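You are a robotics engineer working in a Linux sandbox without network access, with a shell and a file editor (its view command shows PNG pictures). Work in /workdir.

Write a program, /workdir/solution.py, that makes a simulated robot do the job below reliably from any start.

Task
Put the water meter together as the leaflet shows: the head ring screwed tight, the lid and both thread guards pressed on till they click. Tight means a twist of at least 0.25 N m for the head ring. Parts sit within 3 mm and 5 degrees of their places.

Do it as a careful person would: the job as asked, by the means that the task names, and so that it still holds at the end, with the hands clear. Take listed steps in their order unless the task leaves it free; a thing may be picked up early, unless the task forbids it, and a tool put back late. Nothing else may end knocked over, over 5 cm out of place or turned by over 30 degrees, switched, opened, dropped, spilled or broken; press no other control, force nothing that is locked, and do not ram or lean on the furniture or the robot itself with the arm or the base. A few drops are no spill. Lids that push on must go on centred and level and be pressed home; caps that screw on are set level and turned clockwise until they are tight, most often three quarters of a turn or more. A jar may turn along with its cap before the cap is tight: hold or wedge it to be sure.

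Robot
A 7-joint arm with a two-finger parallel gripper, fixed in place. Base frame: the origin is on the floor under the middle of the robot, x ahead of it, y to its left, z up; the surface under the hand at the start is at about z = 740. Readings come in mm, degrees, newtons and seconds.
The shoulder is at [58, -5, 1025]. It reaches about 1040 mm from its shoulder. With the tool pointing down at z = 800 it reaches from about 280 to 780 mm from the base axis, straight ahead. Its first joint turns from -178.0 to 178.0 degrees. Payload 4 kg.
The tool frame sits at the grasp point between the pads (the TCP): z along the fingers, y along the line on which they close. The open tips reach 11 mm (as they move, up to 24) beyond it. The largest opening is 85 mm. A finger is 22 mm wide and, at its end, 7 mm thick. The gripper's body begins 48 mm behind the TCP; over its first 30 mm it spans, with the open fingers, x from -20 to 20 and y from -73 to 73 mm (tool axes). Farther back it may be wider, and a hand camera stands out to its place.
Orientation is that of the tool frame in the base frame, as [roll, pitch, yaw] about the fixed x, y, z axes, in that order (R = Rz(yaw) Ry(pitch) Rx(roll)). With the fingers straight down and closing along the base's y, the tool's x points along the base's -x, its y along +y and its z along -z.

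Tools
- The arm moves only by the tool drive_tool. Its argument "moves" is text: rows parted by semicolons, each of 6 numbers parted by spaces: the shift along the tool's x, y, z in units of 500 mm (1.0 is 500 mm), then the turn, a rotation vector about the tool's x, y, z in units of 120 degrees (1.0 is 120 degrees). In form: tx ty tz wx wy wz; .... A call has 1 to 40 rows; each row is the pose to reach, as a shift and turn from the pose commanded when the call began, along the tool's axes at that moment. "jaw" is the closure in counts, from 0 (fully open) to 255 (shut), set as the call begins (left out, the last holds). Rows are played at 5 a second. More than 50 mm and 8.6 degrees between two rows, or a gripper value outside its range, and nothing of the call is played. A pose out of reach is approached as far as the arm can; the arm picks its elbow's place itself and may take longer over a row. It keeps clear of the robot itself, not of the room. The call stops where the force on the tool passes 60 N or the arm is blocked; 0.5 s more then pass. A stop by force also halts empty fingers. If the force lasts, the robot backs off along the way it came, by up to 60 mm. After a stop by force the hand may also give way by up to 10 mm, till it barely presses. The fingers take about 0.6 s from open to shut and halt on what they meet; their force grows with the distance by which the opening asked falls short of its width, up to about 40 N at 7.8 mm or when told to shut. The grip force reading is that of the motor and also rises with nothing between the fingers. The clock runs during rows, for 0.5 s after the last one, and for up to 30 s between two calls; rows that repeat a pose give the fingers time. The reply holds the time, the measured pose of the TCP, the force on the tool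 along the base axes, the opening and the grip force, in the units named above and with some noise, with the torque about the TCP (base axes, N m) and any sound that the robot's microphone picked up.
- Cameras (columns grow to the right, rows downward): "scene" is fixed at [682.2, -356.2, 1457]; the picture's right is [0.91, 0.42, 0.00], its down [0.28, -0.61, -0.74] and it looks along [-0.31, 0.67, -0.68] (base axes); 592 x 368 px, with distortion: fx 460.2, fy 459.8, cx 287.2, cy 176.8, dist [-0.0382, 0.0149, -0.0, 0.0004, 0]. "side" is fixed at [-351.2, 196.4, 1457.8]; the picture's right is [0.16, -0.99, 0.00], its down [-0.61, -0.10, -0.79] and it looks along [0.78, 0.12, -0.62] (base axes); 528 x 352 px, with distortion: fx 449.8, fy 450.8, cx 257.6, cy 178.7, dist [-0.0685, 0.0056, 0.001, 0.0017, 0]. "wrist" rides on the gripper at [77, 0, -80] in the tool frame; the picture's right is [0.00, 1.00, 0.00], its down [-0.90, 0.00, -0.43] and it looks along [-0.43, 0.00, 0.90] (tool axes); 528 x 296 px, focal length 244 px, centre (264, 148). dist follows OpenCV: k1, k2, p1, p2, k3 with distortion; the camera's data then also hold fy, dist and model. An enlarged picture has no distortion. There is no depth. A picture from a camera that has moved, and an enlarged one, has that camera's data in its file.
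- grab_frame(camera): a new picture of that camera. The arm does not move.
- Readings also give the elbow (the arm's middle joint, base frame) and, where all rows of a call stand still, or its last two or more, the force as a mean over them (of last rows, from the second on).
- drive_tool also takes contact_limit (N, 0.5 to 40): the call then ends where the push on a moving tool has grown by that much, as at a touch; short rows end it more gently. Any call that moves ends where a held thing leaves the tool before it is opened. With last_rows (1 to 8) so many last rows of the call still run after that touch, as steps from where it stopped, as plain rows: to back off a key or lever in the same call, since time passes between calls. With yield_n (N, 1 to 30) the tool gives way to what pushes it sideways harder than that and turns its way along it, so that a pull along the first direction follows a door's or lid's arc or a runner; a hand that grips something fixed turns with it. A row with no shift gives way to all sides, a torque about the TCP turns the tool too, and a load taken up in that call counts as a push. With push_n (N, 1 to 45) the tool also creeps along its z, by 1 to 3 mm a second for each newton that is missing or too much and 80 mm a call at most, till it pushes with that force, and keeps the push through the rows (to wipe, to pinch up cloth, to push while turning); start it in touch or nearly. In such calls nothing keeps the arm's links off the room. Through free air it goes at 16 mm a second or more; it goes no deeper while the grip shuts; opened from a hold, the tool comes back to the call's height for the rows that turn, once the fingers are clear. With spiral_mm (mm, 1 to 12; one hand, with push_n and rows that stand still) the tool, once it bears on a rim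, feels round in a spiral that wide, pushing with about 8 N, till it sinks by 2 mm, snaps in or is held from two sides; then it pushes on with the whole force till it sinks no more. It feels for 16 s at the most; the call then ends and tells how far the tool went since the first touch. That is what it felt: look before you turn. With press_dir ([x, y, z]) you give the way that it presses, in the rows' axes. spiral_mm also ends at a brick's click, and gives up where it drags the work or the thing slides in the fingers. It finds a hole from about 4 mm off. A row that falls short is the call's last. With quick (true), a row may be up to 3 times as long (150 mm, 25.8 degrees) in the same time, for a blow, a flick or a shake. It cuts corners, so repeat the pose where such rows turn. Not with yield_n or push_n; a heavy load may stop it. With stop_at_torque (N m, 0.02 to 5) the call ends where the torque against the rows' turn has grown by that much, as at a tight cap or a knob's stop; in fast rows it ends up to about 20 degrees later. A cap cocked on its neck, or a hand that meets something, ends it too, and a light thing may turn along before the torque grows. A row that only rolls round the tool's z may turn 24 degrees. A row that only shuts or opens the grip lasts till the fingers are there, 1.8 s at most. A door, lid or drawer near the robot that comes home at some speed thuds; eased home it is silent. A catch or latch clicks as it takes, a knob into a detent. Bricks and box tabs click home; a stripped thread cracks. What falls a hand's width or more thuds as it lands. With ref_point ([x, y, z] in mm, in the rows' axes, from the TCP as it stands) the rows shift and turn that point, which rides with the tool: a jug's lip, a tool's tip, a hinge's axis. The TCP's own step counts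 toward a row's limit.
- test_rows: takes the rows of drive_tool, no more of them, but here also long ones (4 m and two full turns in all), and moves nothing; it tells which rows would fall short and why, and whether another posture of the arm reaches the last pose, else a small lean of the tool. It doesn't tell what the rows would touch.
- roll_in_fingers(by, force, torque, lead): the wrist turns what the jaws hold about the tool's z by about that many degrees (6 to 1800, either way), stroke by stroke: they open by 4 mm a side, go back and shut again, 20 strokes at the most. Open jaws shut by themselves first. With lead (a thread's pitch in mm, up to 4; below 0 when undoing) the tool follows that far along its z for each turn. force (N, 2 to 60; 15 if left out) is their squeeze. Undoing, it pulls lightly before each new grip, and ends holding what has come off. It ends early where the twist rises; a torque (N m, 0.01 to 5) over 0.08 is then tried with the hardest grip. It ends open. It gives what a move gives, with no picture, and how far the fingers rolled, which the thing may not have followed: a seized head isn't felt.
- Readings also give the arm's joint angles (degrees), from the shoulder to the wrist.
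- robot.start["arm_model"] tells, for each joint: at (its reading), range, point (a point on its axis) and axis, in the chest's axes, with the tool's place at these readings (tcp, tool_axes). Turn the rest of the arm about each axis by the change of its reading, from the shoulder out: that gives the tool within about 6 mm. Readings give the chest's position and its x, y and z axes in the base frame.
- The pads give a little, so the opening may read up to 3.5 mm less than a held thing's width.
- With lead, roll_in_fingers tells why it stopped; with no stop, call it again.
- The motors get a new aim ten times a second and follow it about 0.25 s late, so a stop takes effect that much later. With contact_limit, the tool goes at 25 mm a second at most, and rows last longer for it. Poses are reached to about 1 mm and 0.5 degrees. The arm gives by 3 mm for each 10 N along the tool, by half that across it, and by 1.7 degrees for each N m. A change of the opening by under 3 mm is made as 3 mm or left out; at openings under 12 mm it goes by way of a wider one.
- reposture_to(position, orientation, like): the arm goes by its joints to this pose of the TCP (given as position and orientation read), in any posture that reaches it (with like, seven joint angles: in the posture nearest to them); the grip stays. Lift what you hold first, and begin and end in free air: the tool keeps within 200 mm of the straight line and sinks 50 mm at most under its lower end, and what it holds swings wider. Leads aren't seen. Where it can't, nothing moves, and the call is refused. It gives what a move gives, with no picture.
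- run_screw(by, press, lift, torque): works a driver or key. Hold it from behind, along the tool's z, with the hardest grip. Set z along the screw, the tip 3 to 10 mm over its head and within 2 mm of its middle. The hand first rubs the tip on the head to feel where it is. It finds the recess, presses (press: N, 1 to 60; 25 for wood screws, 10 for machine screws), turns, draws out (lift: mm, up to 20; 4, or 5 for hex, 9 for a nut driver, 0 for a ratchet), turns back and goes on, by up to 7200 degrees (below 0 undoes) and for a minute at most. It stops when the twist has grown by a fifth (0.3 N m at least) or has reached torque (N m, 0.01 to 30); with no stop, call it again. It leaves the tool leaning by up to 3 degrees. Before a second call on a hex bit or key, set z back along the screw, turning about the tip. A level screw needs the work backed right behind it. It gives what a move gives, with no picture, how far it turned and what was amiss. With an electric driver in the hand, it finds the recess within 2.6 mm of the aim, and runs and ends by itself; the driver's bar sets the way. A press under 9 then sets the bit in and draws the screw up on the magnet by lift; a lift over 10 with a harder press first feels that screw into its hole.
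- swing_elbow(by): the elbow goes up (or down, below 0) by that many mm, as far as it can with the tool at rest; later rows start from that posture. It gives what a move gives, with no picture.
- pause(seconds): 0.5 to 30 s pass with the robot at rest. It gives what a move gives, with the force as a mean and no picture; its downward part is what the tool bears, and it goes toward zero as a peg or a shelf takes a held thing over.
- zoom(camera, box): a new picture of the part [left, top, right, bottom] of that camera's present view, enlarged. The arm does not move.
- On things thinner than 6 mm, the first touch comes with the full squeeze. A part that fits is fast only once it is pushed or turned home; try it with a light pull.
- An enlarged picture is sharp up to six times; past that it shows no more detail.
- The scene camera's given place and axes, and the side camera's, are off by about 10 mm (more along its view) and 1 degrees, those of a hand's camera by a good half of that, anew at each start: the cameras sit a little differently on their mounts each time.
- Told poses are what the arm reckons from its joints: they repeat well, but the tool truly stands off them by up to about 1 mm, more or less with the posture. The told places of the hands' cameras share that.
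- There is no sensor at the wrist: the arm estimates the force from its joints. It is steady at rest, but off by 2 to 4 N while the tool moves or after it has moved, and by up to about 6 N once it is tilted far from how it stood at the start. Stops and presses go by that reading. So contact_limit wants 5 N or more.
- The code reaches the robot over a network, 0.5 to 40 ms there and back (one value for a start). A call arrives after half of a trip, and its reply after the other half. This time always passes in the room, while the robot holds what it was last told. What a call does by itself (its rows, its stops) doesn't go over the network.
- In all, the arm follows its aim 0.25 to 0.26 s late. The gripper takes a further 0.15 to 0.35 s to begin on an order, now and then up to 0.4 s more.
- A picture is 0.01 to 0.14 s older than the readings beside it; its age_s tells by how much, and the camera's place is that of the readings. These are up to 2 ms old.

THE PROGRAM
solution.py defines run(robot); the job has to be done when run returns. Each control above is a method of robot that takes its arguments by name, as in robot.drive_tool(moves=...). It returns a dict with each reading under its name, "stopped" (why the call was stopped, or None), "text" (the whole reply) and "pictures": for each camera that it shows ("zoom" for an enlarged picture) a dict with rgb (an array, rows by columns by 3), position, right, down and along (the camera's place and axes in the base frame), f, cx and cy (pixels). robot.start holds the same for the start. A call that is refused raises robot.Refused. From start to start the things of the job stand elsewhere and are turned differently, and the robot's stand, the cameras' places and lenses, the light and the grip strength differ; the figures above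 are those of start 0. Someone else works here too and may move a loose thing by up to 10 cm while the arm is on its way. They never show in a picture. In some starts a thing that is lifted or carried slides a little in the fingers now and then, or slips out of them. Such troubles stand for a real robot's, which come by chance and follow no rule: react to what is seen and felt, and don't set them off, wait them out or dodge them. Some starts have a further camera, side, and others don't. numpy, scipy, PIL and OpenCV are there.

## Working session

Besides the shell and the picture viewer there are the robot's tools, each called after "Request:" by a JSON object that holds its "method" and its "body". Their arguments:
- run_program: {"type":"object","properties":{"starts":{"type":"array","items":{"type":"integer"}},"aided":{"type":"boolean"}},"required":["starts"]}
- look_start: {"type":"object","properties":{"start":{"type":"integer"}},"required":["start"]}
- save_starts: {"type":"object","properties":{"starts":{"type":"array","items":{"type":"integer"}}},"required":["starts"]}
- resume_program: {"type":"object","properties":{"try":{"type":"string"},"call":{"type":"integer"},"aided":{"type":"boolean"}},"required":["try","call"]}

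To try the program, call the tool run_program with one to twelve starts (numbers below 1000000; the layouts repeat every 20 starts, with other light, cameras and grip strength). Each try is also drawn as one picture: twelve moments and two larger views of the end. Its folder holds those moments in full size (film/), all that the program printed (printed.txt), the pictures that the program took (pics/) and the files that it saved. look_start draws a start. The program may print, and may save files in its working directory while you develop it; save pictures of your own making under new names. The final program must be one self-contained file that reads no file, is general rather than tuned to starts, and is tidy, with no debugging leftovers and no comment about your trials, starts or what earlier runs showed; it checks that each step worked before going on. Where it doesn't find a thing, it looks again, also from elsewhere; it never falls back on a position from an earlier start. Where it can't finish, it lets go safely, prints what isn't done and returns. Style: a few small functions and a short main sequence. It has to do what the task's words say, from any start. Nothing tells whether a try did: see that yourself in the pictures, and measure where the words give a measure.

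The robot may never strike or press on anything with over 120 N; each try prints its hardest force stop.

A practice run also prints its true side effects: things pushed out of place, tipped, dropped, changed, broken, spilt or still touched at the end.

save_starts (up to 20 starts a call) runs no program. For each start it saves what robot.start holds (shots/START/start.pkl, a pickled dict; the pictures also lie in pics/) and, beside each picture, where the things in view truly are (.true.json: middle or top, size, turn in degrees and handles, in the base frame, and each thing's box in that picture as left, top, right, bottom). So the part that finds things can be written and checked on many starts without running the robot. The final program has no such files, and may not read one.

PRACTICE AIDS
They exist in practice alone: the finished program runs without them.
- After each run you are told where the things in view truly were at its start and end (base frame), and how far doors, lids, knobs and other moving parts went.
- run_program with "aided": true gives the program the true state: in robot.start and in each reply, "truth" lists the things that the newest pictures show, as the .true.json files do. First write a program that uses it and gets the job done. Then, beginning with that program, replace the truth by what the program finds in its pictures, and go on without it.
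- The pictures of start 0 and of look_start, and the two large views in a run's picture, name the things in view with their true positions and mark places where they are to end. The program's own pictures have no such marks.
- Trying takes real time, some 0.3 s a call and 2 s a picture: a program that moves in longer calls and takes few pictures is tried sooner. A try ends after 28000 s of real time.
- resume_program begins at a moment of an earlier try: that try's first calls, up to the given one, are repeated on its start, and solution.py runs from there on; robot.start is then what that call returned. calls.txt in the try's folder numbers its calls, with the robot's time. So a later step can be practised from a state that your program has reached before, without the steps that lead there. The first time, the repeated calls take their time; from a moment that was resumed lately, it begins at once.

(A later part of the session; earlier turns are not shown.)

```bash
cd /workdir; mkdir -p tmp; python3 -c "
import cv2, numpy as np
for c in ['scene','wrist','side']:
  for g in range(2):
    ims=[]
    for i in range(g*10,g*10+10):
        im=cv2.imread(f'shots/{i}/pics/000_{c}.png')
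        o=np.zeros((400,640,3),np.uint8)
        h,w=im.shape[:2]; o[:min(h,400),:min(w,640)]=im[:400,:640]
        cv2.putText(o,str(i),(5,25),0,0.9,(0,255,255),2)
        ims.append(o)
    ims+= [ims[0]*0]*2
    cv2.imwrite(f'tmp/all_{c}{g}.png',np.vstack([np.hstack(ims[r*3:r*3+3]) for r in range(4)]))
"
```

```text
(no output)
```

View /workdir/tmp/all_scene0.png

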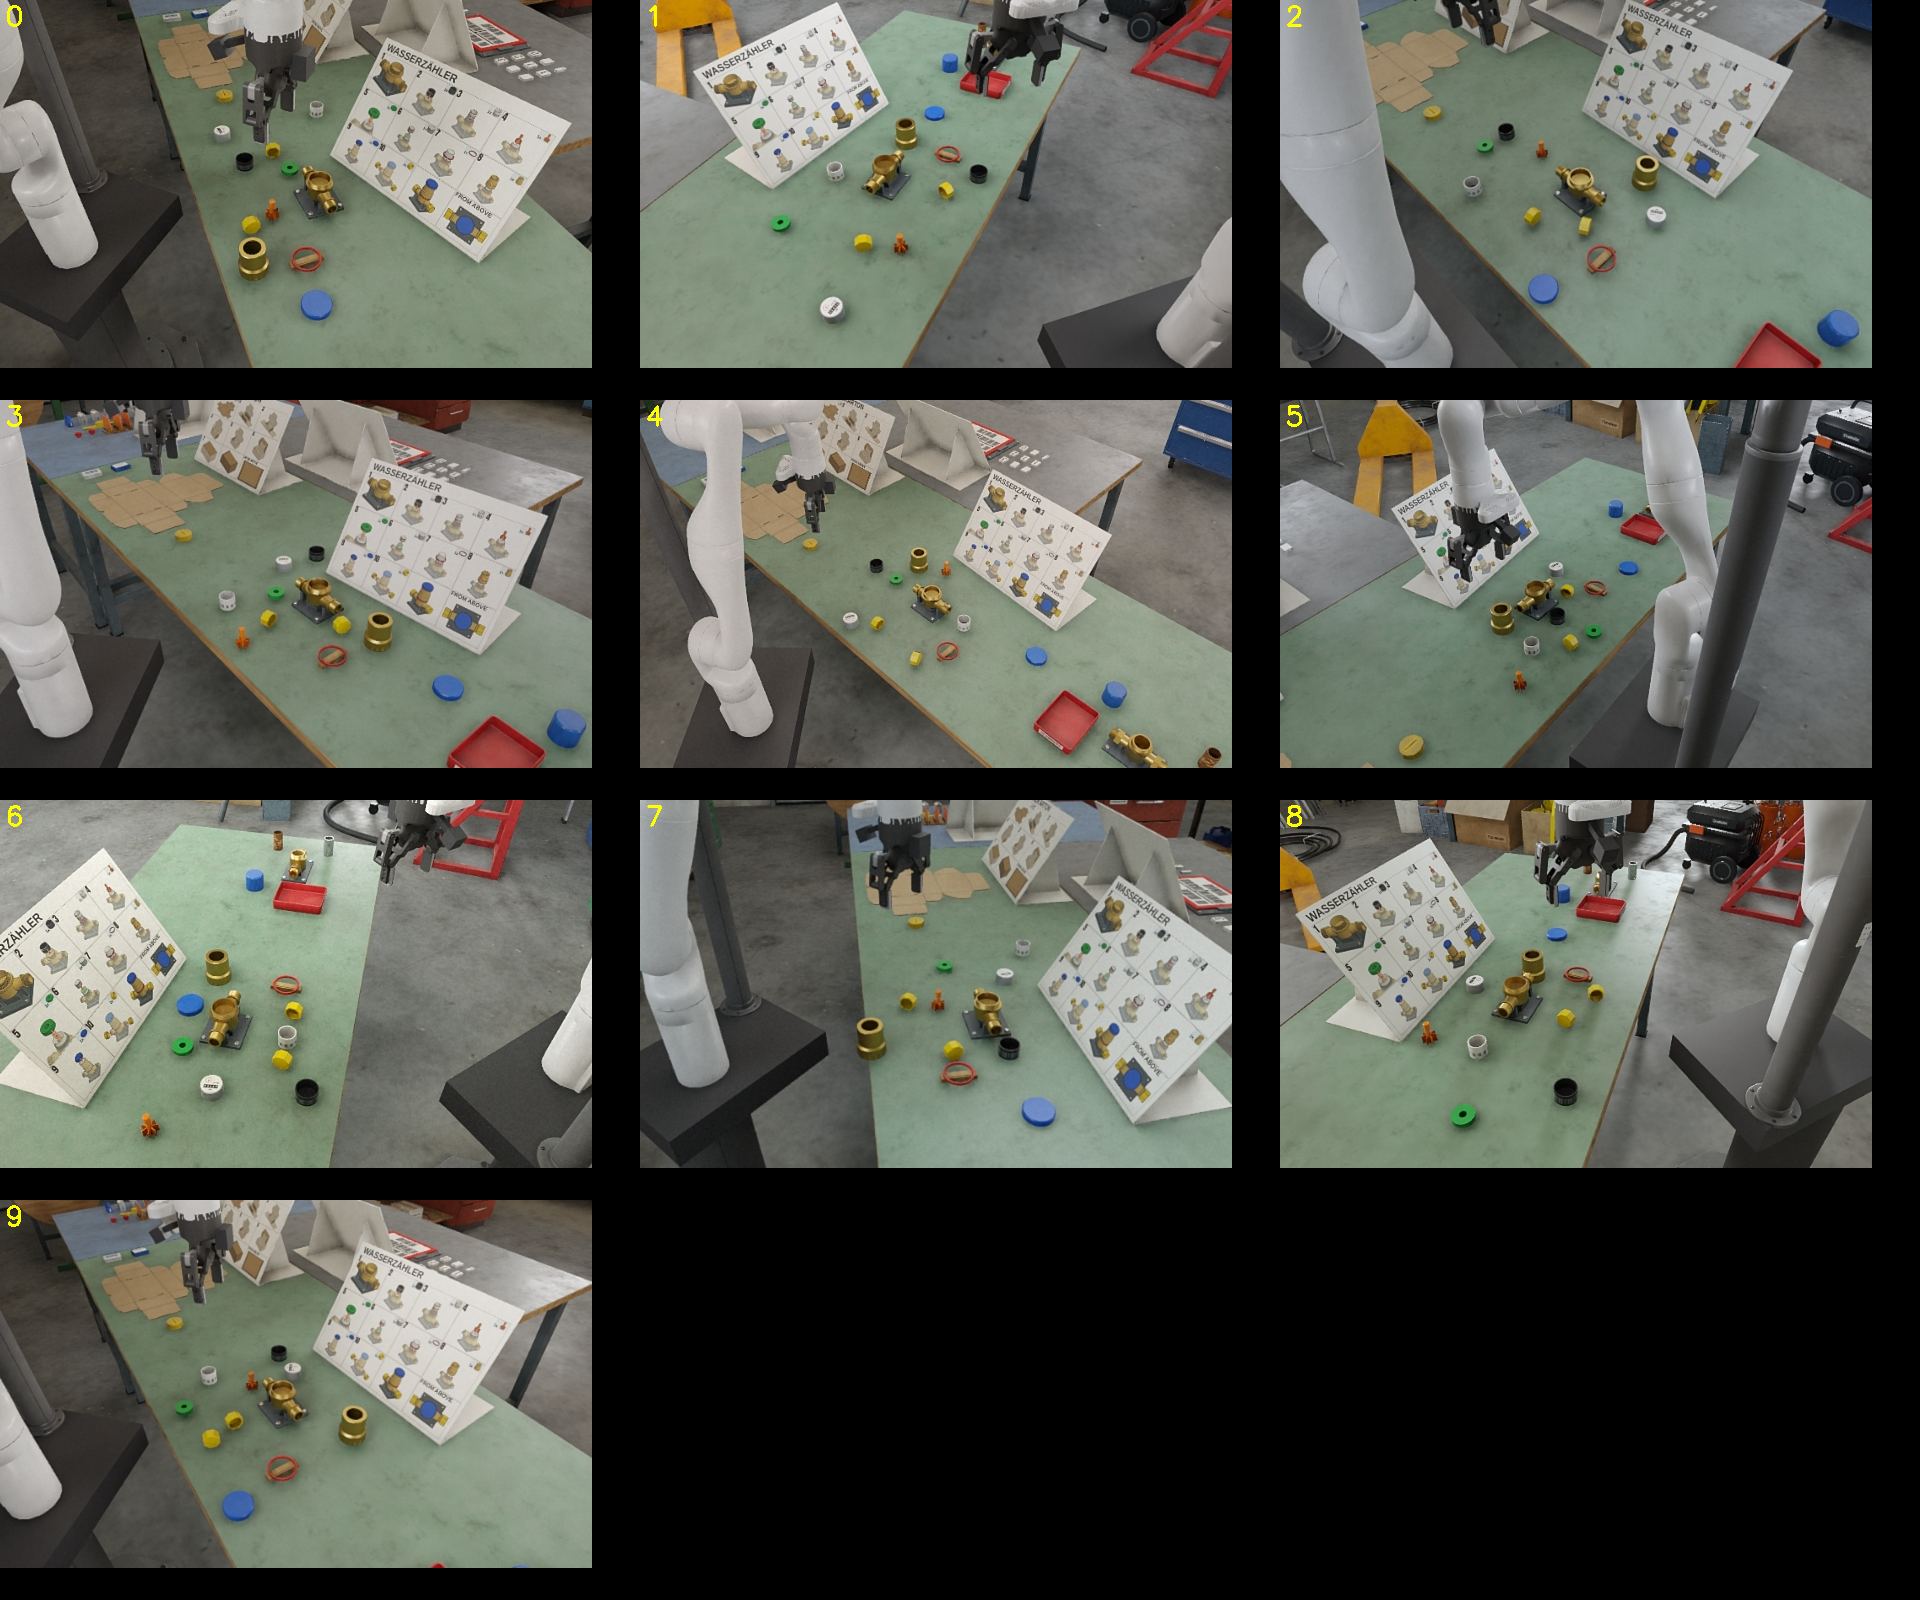

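View /workdir/tmp/all_scene1.png

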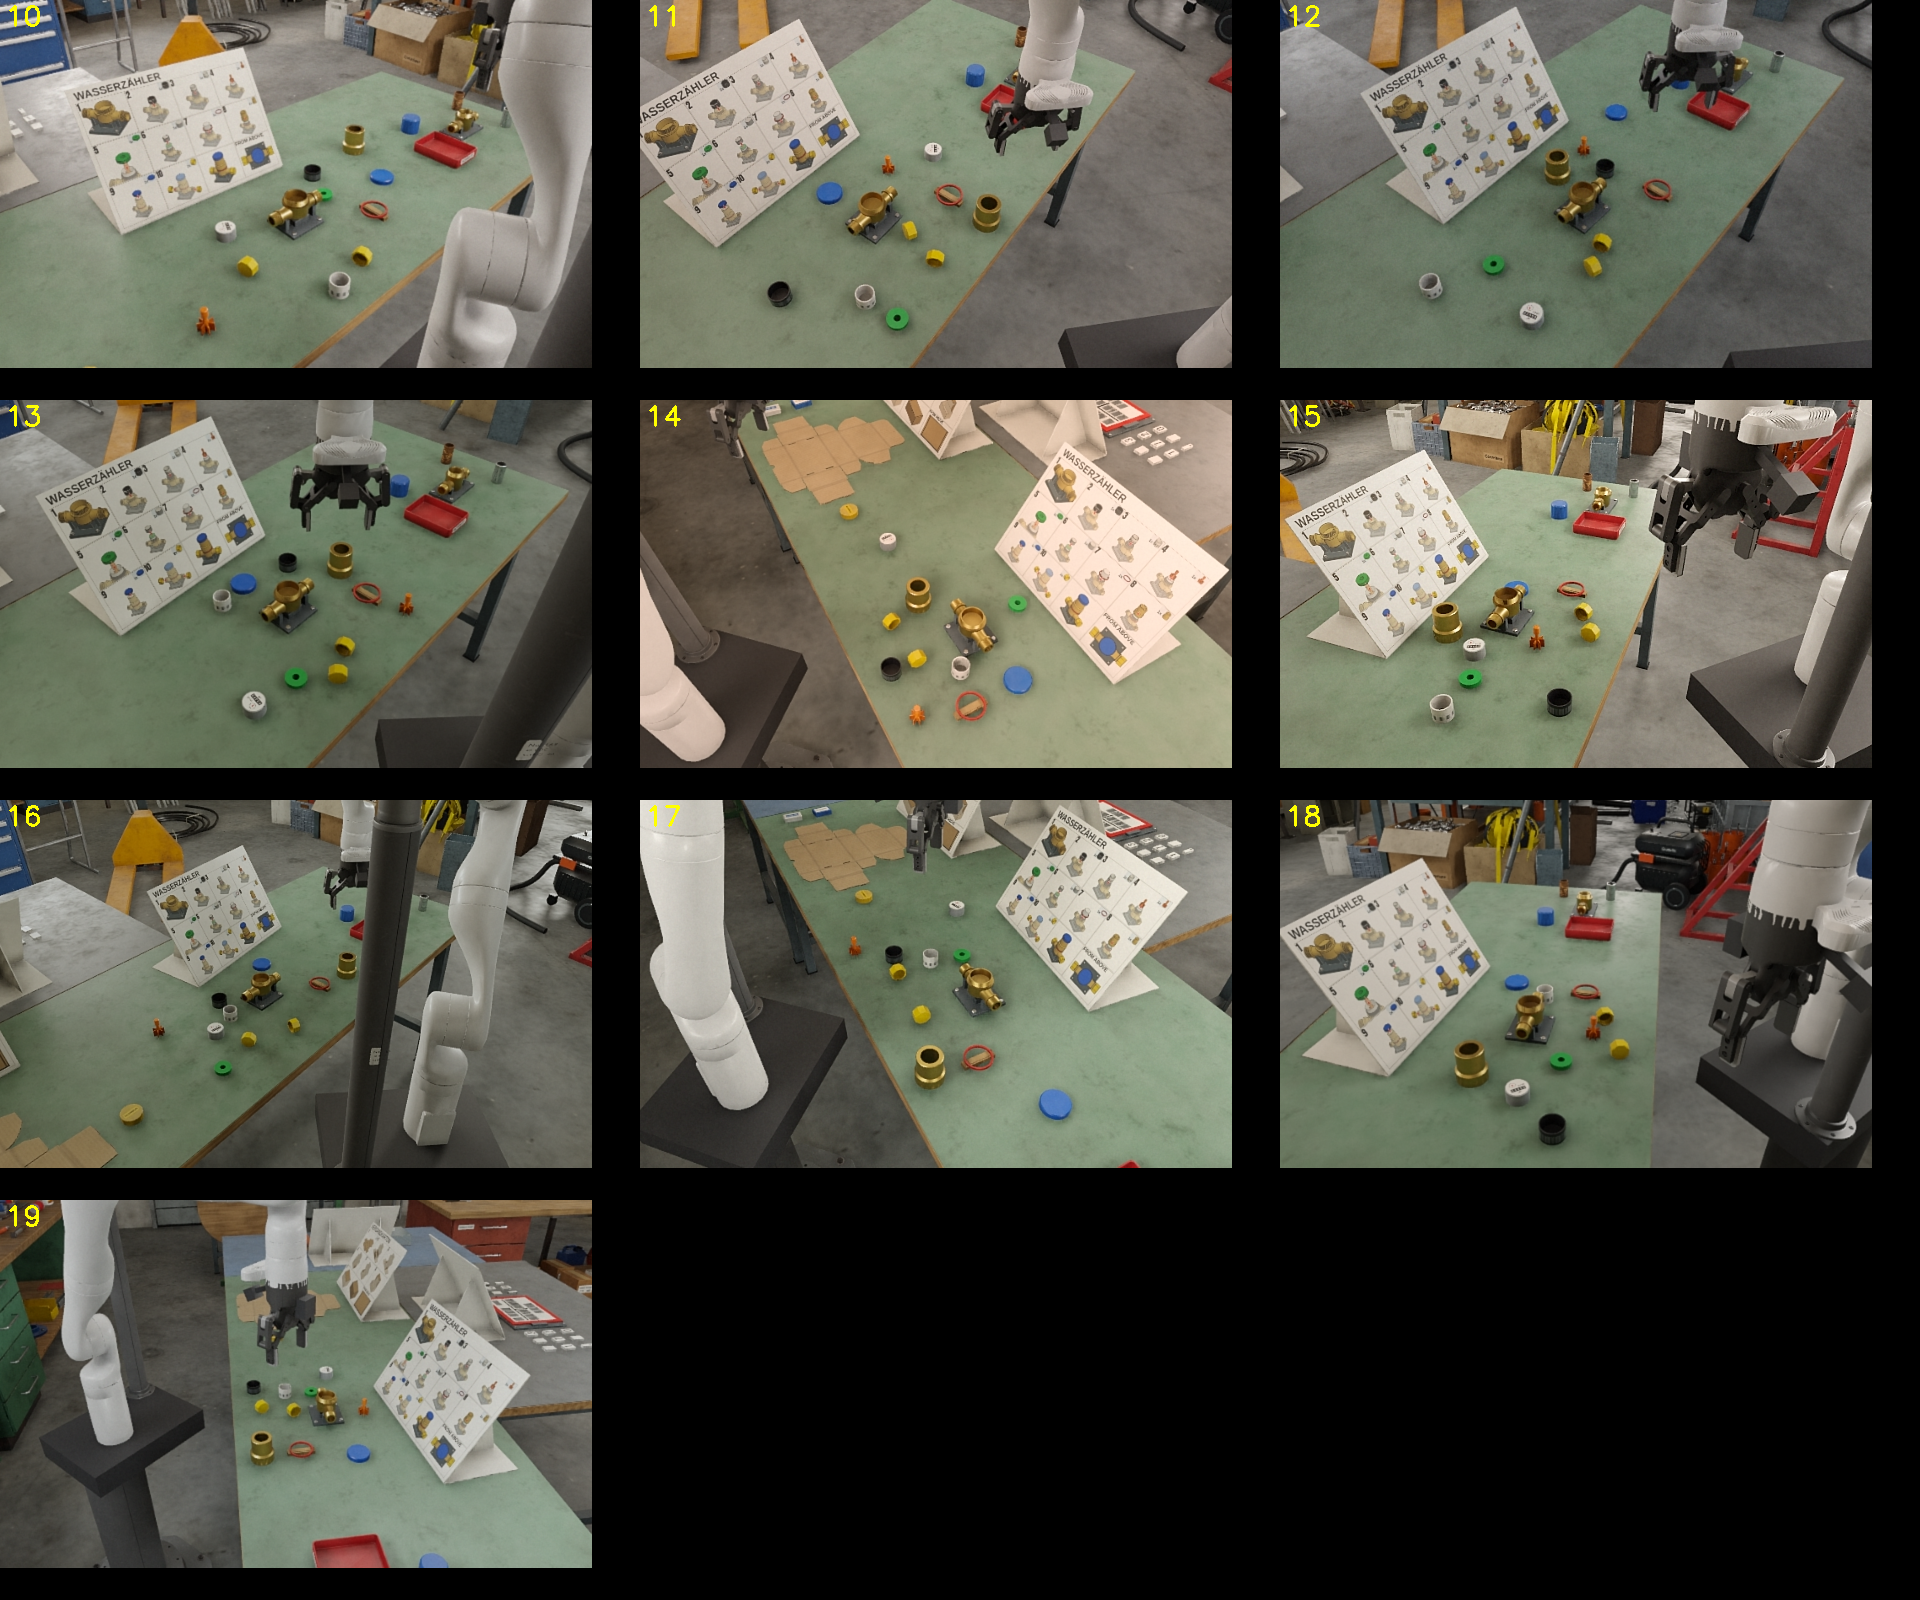

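```bash
cd /workdir; cat > solution.py <<'EOF'
import numpy as np
def run(robot):
    print(robot.start.keys())
    print(robot.start.get('truth'))
    for box in ([330,30,575,265],[360,45,470,125],[440,80,560,180],[330,95,440,185],[410,130,530,230],[420,185,510,255],[285,160,355,225],[225,190,335,290],[205,115,305,185]):
        r=robot.zoom(camera='scene',box=box)
        p=r['pictures']['zoom']
        print({k:(v if k!='rgb' else v.shape) for k,v in p.items()})
    for box in ([320,50,440,140],[200,10,350,170]):
        r=robot.zoom(camera='wrist',box=box)
        p=r['pictures']['zoom']
        print({k:(v if k!='rgb' else v.shape) for k,v in p.items()})
    print(r['text'])
EOF
```

```text
(no output)
```

Request:
{"method": "run_program", "body": {"starts": [0], "aided": true}}

```text
start 0: the program ran to its end; ended at 0 s after 11 calls; force stops 0; side effects: none; picture: runs/002_start0/film.png
truly, at the start (base frame, mm): sieve basket middle [250.0, 366.0, 752.0], turned 73.0 degrees; measuring cup middle [326.0, 639.0, 755.0], turned -177.0 degrees; impeller middle [380.0, 243.0, 763.0], turned 166.0 degrees; bearing plate middle [356.0, 390.0, 747.0], turned 27.0 degrees; dial register middle [145.0, 442.0, 752.0], turned 141.0 degrees; seal ring middle [491.0, 159.0, 752.0], turned -45.0 degrees; head ring middle [405.0, 106.0, 771.0], turned 14.0 degrees; dial lid middle [544.0, 77.0, 746.0], turned 64.0 degrees; thread guard middle [294.0, 429.0, 756.0], turned -127.0 degrees; thread guard middle [357.0, 191.0, 756.0], turned -102.0 degrees; leaflet middle [653.0, 472.0, 873.0], turned -27.0 degrees
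truly, at the end (base frame, mm): sieve basket middle [250.0, 366.0, 752.0], turned 73.0 degrees; measuring cup middle [326.0, 639.0, 755.0], turned -177.0 degrees; impeller middle [380.0, 243.0, 763.0], turned 166.0 degrees; bearing plate middle [356.0, 390.0, 747.0], turned 27.0 degrees; dial register middle [145.0, 442.0, 752.0], turned 141.0 degrees; seal ring middle [491.0, 159.0, 752.0], turned -45.0 degrees; head ring middle [405.0, 106.0, 771.0], turned 14.0 degrees; dial lid middle [544.0, 77.0, 746.0], turned 64.0 degrees; thread guard middle [294.0, 429.0, 756.0], turned -127.0 degrees; thread guard middle [357.0, 191.0, 756.0], turned -102.0 degrees; leaflet middle [653.0, 472.0, 873.0], turned -27.0 degrees
([ 0.2815, -0.6146, -0.7369]), 'along': array([-0.3069,  0.67  , -0.676 ]), 'f': 2117.4, 'cx': -295.7, 'cy': 611.9, 'age_s': 0.029, 'rgb': (373, 592, 3)}
{'position': array([ 682.2, -356.2, 1457. ]), 'right': array([0.9092, 0.4164, 0.    ]), 'down': array([ 0.2815, -0.6146, -0.7369]), 'along': array([-0.3069,  0.67  , -0.676 ]), 'f': 1694.7, 'cx': -494.9, 'cy': 361.3, 'age_s': 0.026, 'rgb': (373, 592, 3)}
{'position': array([ 682.2, -356.2, 1457. ]), 'right': array([0.9092, 0.4164, 0.    ]), 'down': array([ 0.2815, -0.6146, -0.7369]), 'along': array([-0.3069,  0.67  , -0.676 ]), 'f': 1897.6, 'cx': -108.9, 'cy': 339.3, 'age_s': 0.033, 'rgb': (373, 592, 3)}
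{'position': array([ 682.2, -356.2, 1457. ]), 'right': array([0.9092, 0.4164, 0.    ]), 'down': array([ 0.2815, -0.6146, -0.7369]), 'along': array([-0.3069,  0.67  , -0.676 ]), 'f': 1698.9, 'cx': -383.8, 'cy': 174.6, 'age_s': 0.039, 'rgb': (373, 592, 3)}
{'position': array([ 682.2, -356.2, 1457. ]), 'right': array([0.9092, 0.4164, 0.    ]), 'down': array([ 0.2815, -0.6146, -0.7369]), 'along': array([-0.3069,  0.67  , -0.676 ]), 'f': 2426.5, 'cx': -647.6, 'cy': -43.4, 'age_s': 0.023, 'rgb': (373, 592, 3)}
{'position': array([ 682.2, -356.2, 1457. ]), 'right': array([0.9092, 0.4164, 0.    ]), 'down': array([ 0.2815, -0.6146, -0.7369]), 'along': array([-0.3069,  0.67  , -0.676 ]), 'f': 2637.9, 'cx': 107.6, 'cy': 96.5, 'age_s': 0.029, 'rgb': (373, 592, 3)}
{'position': array([ 682.2, -356.2, 1457. ]), 'right': array([0.9092, 0.4164, 0.    ]), 'down': array([ 0.2815, -0.6146, -0.7369]), 'along': array([-0.3069,  0.67  , -0.676 ]), 'f': 1710.4, 'cx': 322.8, 'cy': -49.2, 'age_s': 0.036, 'rgb': (373, 592, 3)}
{'position': array([ 682.2, -356.2, 1457. ]), 'right': array([0.9092, 0.4164, 0.    ]), 'down': array([ 0.2815, -0.6146, -0.7369]), 'along': array([-0.3069,  0.67  , -0.676 ]), 'f': 2447.0, 'cx': 467.6, 'cy': 329.4, 'age_s': 0.043, 'rgb': (373, 592, 3)}
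{'position': array([ 356.9,  151.6, 1142.8]), 'right': array([ 3.2e-03,  1.0e+00, -1.0e-04]), 'down': array([ 0.9038, -0.0028,  0.4279]), 'along': array([ 0.4279, -0.0016, -0.9038]), 'f': 802.3, 'cx': -117.5, 'cy': 322.3, 'age_s': 0.053, 'rgb': (296, 528, 3)}
{'position': array([ 356.9,  151.6, 1142.8]), 'right': array([ 3.2e-03,  1.0e+00, -1.0e-04]), 'down': array([ 0.9038, -0.0028,  0.4279]), 'along': array([ 0.4279, -0.0015, -0.9038]), 'f': 451.3, 'cx': 243.7, 'cy': 255.3, 'age_s': 0.026, 'rgb': (296, 528, 3)}
1.85 times; it has an f, cx and cy of its own
```

```bash
cd /workdir; ls -R runs/002_start0 | head -60; head -c 3500 runs/002_start0/printed.txt; cat runs/002_start0/calls.txt; python3 -c "
import cv2,glob,numpy as np
fs=sorted(glob.glob('runs/002_start0/pics/*zoom*.png'))
print(fs)
ims=[cv2.resize(cv2.imread(f),(888,560),interpolation=cv2.INTER_CUBIC) for f in fs]
cv2.imwrite('tmp/a.png',np.vstack([np.hstack(ims[0:2]),np.hstack(ims[2:4]),np.hstack(ims[4:6])]))
cv2.imwrite('tmp/b.png',np.vstack([np.hstack(ims[6:8]),np.hstack(ims[8:10])]))
"
```

```text
runs/002_start0:
calls.txt
film
film.png
pics
printed.txt
solution.py

runs/002_start0/film:
00_0s.png
01_0s.png
02_0s.png
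03_0s.png
04_0s.png
05_0s.png
06_0s.png
07_0s.png
08_0s.png
09_0s.png
10_0s.png
11_0s.png

runs/002_start0/pics:
000_scene.json
000_scene.png
000_side.json
000_side.png
000_wrist.json
000_wrist.png
001_zoom.json
001_zoom.png
002_zoom.json
002_zoom.png
003_zoom.json
003_zoom.png
004_zoom.json
004_zoom.png
005_zoom.json
005_zoom.png
006_zoom.json
006_zoom.png
007_zoom.json
007_zoom.png
008_zoom.json
008_zoom.png
009_zoom.json
009_zoom.png
010_zoom.json
010_zoom.png
011_zoom.json
011_zoom.png
dict_keys(['stopped', 'text', 'time_s', 'position', 'orientation', 'contact_force', 'moment', 'opening', 'grasp_force', 'joint angles', 'elbow', 'chest position', 'chest axes', 'truth', 'pictures', 'arm_model'])
[{'name': 'sieve basket', 'centre': [250.0, 366.0, 752.0], 'size': [42.0, 42.0, 25.0], 'yaw': 73.0, 'tilt': 0, 'foot_top_z': [740.0, 765.0]}, {'name': 'measuring cup', 'centre': [326.0, 639.0, 755.0], 'size': [36.0, 36.0, 31.0], 'yaw': -177.0, 'tilt': 0, 'foot_top_z': [740.0, 771.0]}, {'name': 'impeller', 'centre': [380.0, 243.0, 763.0], 'size': [29.0, 28.0, 47.0], 'yaw': 166.0, 'tilt': 0, 'foot_top_z': [740.0, 787.0]}, {'name': 'bearing plate', 'centre': [356.0, 390.0, 747.0], 'size': [40.0, 40.0, 14.0], 'yaw': 27.0, 'tilt': 0, 'foot_top_z': [740.0, 754.0]}, {'name': 'dial register', 'centre': [145.0, 442.0, 752.0], 'size': [41.0, 41.0, 24.0], 'yaw': 141.0, 'tilt': 0, 'foot_top_z': [740.0, 764.0]}, {'name': 'seal ring', 'centre': [491.0, 159.0, 752.0], 'size': [57.0, 57.0, 5.0], 'yaw': -45.0, 'tilt': 0, 'foot_top_z': [750.0, 755.0]}, {'name': 'head ring', 'centre': [405.0, 106.0, 771.0], 'size': [57.0, 57.0, 63.0], 'yaw': 14.0, 'tilt': 0, 'foot_top_z': [740.0, 803.0]}, {'name': 'dial lid', 'centre': [544.0, 77.0, 746.0], 'size': [56.0, 56.0, 12.0], 'yaw': 64.0, 'tilt': 0, 'foot_top_z':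 [740.0, 752.0]}, {'name': 'thread guard', 'centre': [294.0, 429.0, 756.0], 'size': [33.0, 33.0, 19.0], 'yaw': -127.0, 'tilt': 90, 'foot_top_z': [740.0, 773.0]}, {'name': 'thread guard', 'centre': [357.0, 191.0, 756.0], 'size': [33.0, 33.0, 19.0], 'yaw': -102.0, 'tilt': 90, 'foot_top_z': [740.0, 773.0]}, {'name': 'leaflet', 'centre': [653.0, 472.0, 873.0], 'size': [420.0, 193.0, 265.0], 'yaw': -27.0, 'tilt': 0, 'foot_top_z': [740.0, 1005.0]}]
{'position': array([ 682.2, -356.2, 1457. ]), 'right': array([0.9092, 0.4164, 0.    ]), 'down': array([ 0.2815, -0.6146, -0.7369]), 'along': array([-0.3069,  0.67  , -0.676 ]), 'f': 719.6, 'cx': 104.7, 'cy': 233.2, 'age_s': 0.046, 'rgb': (373, 592, 3)}
{'position': array([ 682.2, -356.2, 1457. ]), 'right': array([0.9092, 0.4164, 0.    ]), 'down': array([ 0.2815, -0.6146, -0.7369]), 'along': array([-0.3069,  0.67  , -0.676 ]), 'f': 2117.4, 'cx': -295.7, 'cy': 611.9, 'age_s': 0.029, 'rgb': (373, 592, 3)}
{'position': array([ 682.2, -356.2, 1457. ]), 'right': array([0.9092, 0.4164, 0.    ]), 'down': array([ 0.2815, -0.6146, -0.7369]), 'along': array([-0.3069,  0.67  , -0.676 ]), 'f': 1694.7, 'cx': -494.9, 'cy': 361.3, 'age_s': 0.026, 'rgb': (373, 592, 3)}
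{'position': array([ 682.2, -356.2, 1457. ]), 'right': array([0.9092, 0.4164, 0.    ]), 'down': array([ 0.2815, -0.6146, -0.7369]), 'along': array([-0.3069,  0.67  , -0.676 ]), 'f': 1897.6, 'cx': -108.9, 'cy': 339.3, 'age_s': 0.033, 'rgb': (373, 592, 3)}
{'position': array([ 682.2, -356.2, 1457. ]), 'right': array([0.9092, 0.4164, 0.    ]), 'down': array([ 0.2815, -0.6146, -0.7369]), 'along': array([-0.3069,  0.67  , -0.676 ]), 'f': 1698.9, 'cx': -383.8, 'cy': 174.6, 'age_s': 0.039, 'rgb': (373, 592, 3)}
{'position': array([ 682.2, -356.2, 1457. ]), 'right': array([0.9092, 0.4164, 0.    ]), 'down': array([ 0.2815, -0.6146, -0.7369]), 'along': array([-0.3069,  0.67  , -0.676 ]), 'f': 2426.5, 'cx': -647.6, 'cy': -43.4, 'age_s': 0.023, 'rgb': (373, 592, 3)}
{'position': array([ 682.2, -356.2, 1457. ]), 'right': array([0.9092, 0.4164, 0.    ]), 'down': array([ 0.2815, -0.6146, -0.7369]), 'along': array([-0.3069,  0.67  , -0.676 ]), 'f': 2637.9, 'cx': 107.6, 'cy': 91 0.0 s zoom
2 0.1 s zoom
3 0.1 s zoom
4 0.2 s zoom
5 0.2 s zoom
6 0.2 s zoom
7 0.3 s zoom
8 0.3 s zoom
9 0.4 s zoom
10 0.4 s zoom
11 0.5 s zoom
['runs/002_start0/pics/001_zoom.png', 'runs/002_start0/pics/002_zoom.png', 'runs/002_start0/pics/003_zoom.png', 'runs/002_start0/pics/004_zoom.png', 'runs/002_start0/pics/005_zoom.png', 'runs/002_start0/pics/006_zoom.png', 'runs/002_start0/pics/007_zoom.png', 'runs/002_start0/pics/008_zoom.png', 'runs/002_start0/pics/009_zoom.png', 'runs/002_start0/pics/010_zoom.png', 'runs/002_start0/pics/011_zoom.png']
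```

View /workdir/tmp/a.png

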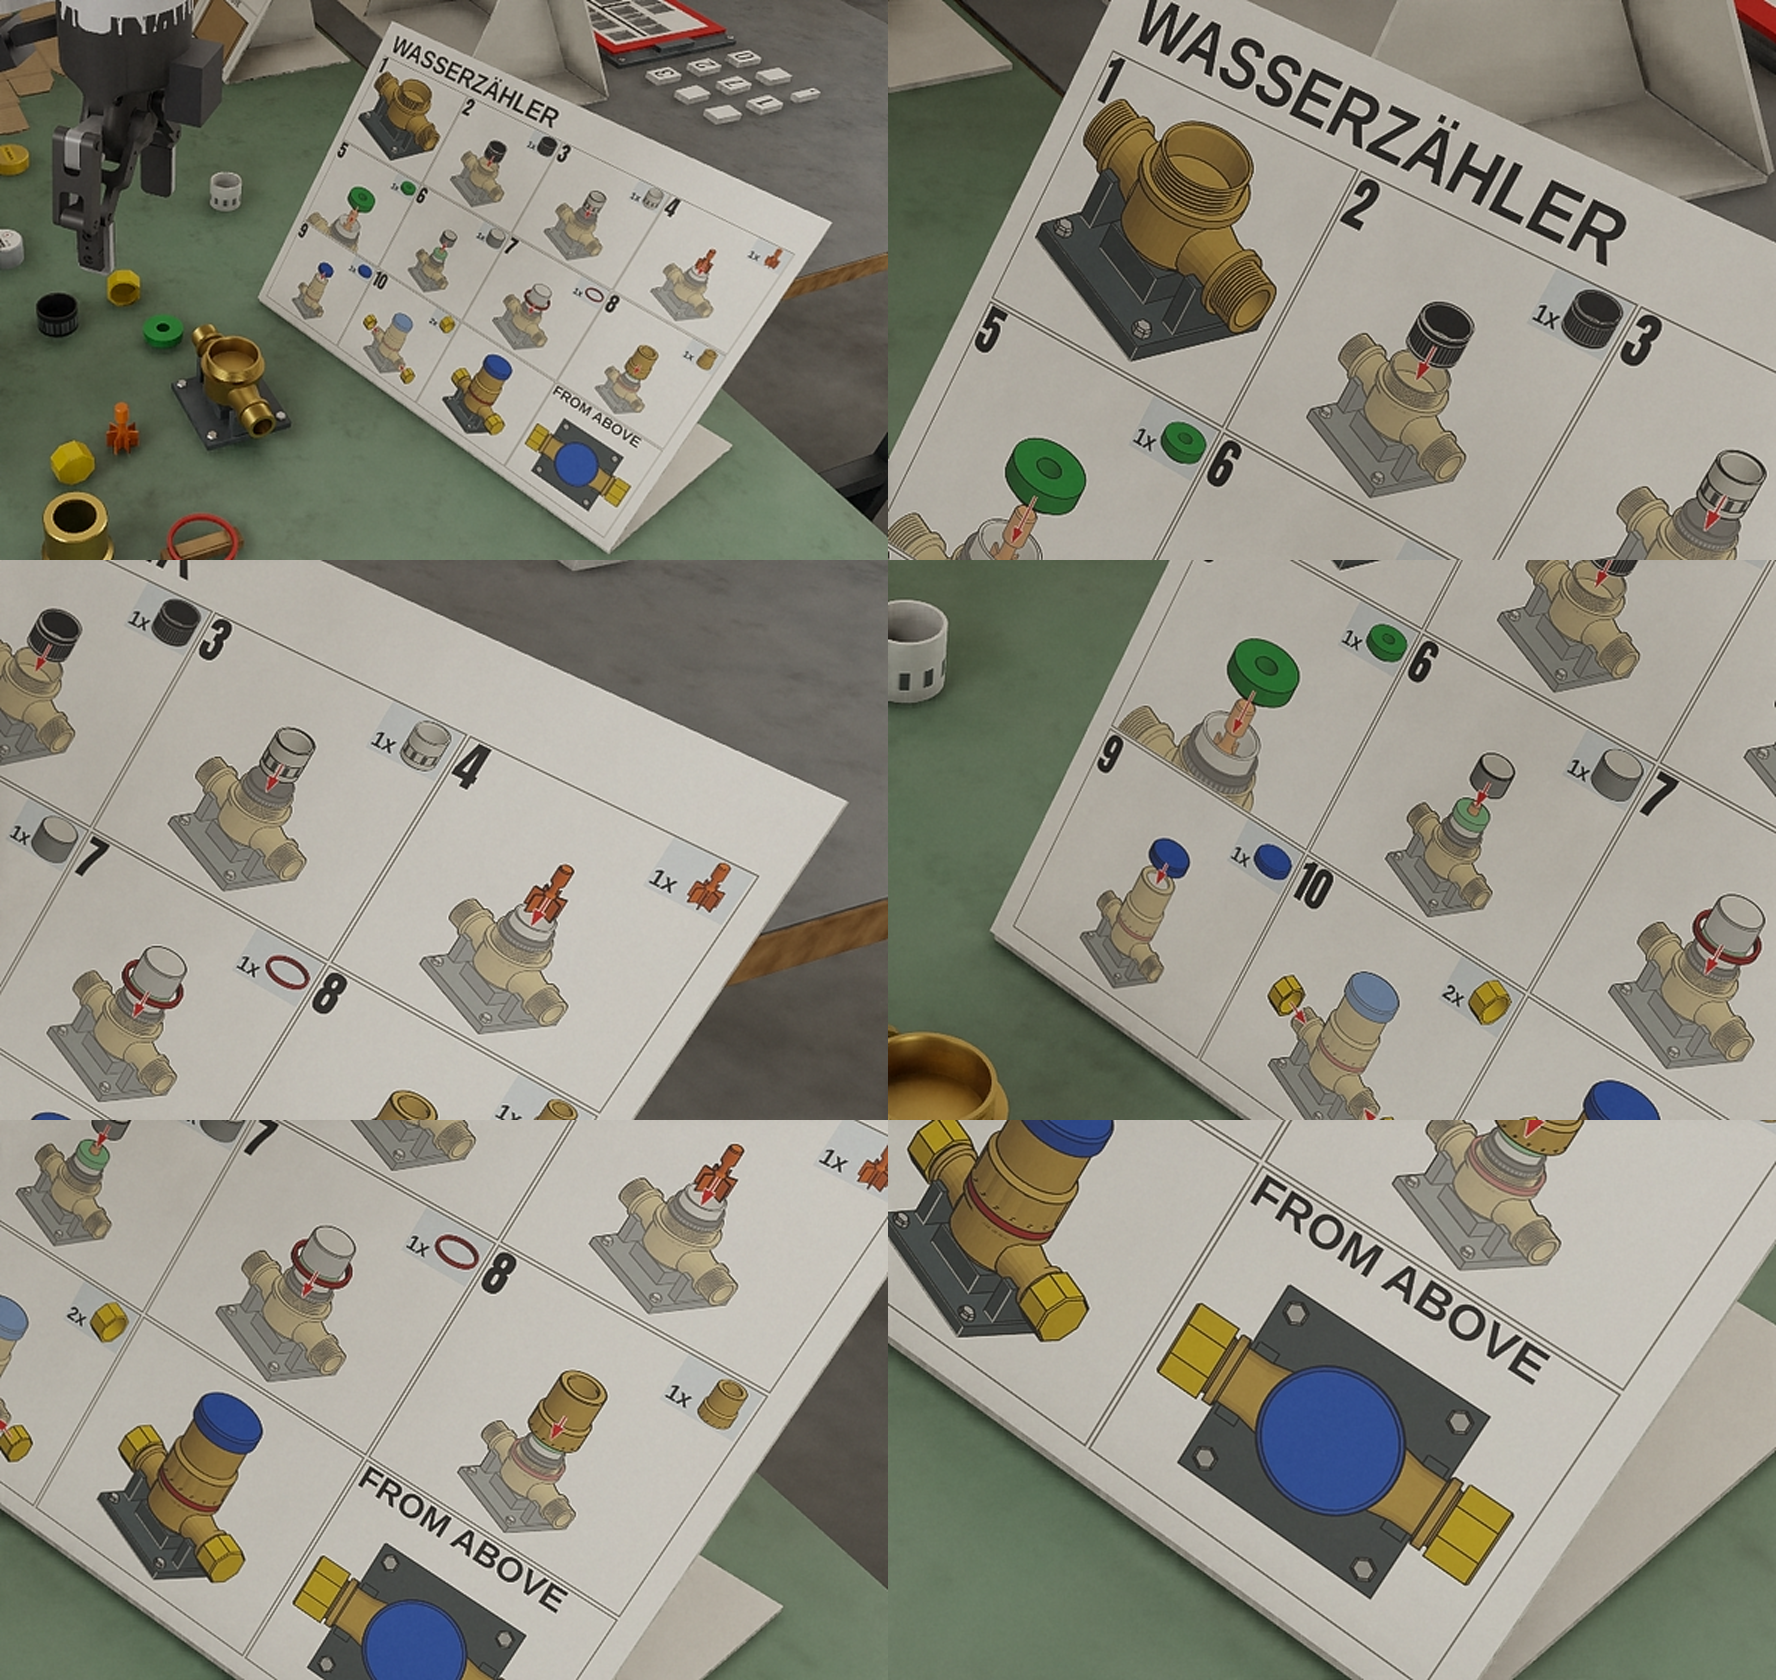

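View /workdir/tmp/b.png

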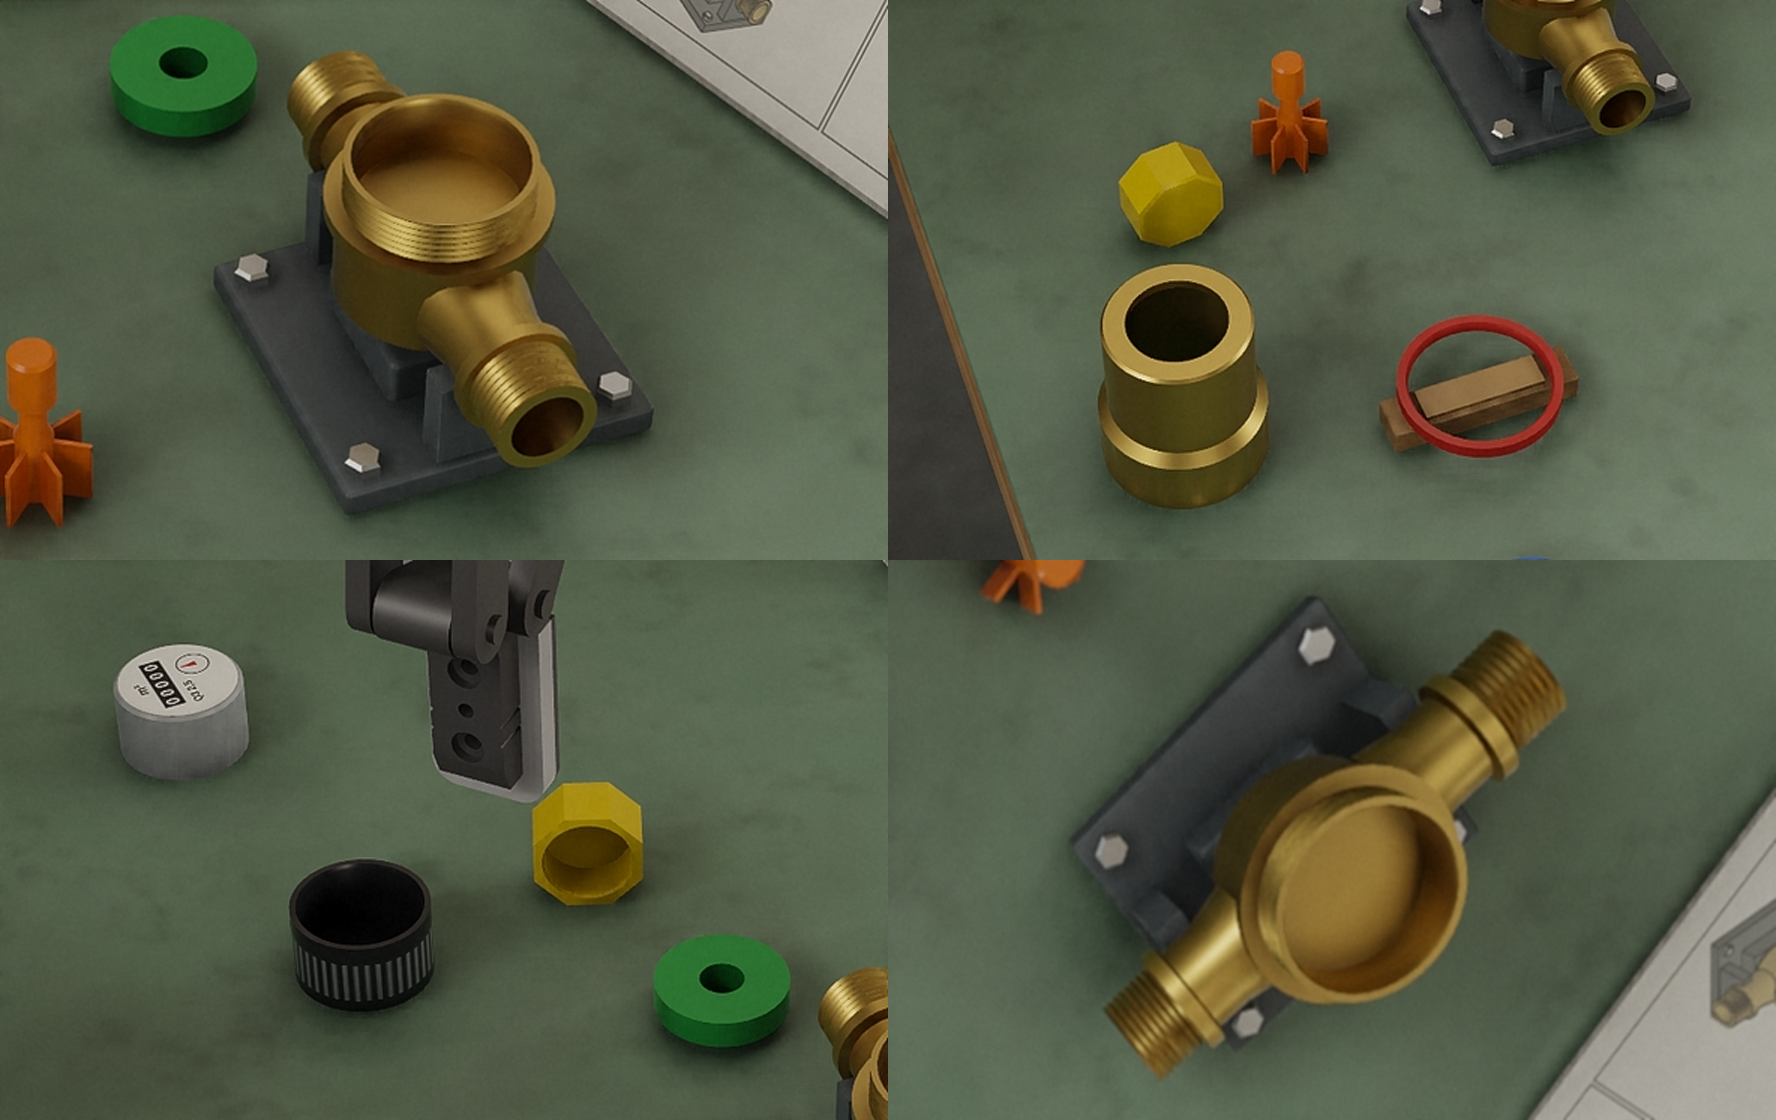

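Request:
{"method": "look_start", "body": {"start": 1}}

```text
time_s: 0.0
position: [401.0, 212.4, 1088.9]
orientation: [179.9, -0.1, 180.0]
contact_force: [0.0, 0.0, 0.0]
moment: [0.0, 0.0, 0.0]
opening: 85.1
grasp_force: 0.0
joint angles: [6.4, 15.2, -33.6, 83.7, 8.2, 83.7, 140.0]
elbow: [167.2, 6.0, 1432.0]
chest position: [0.2, -0.1, 1024.9]
chest axes: [[1.0, 0.0002, 0.0], [-0.0002, 1.0, 0.0], [0.0, 0.0, 1.0]]
pictures: runs/003_start1/pics/000_scene.png, runs/003_start1/pics/000_wrist.png, runs/003_start1/pics/000_side.png
```

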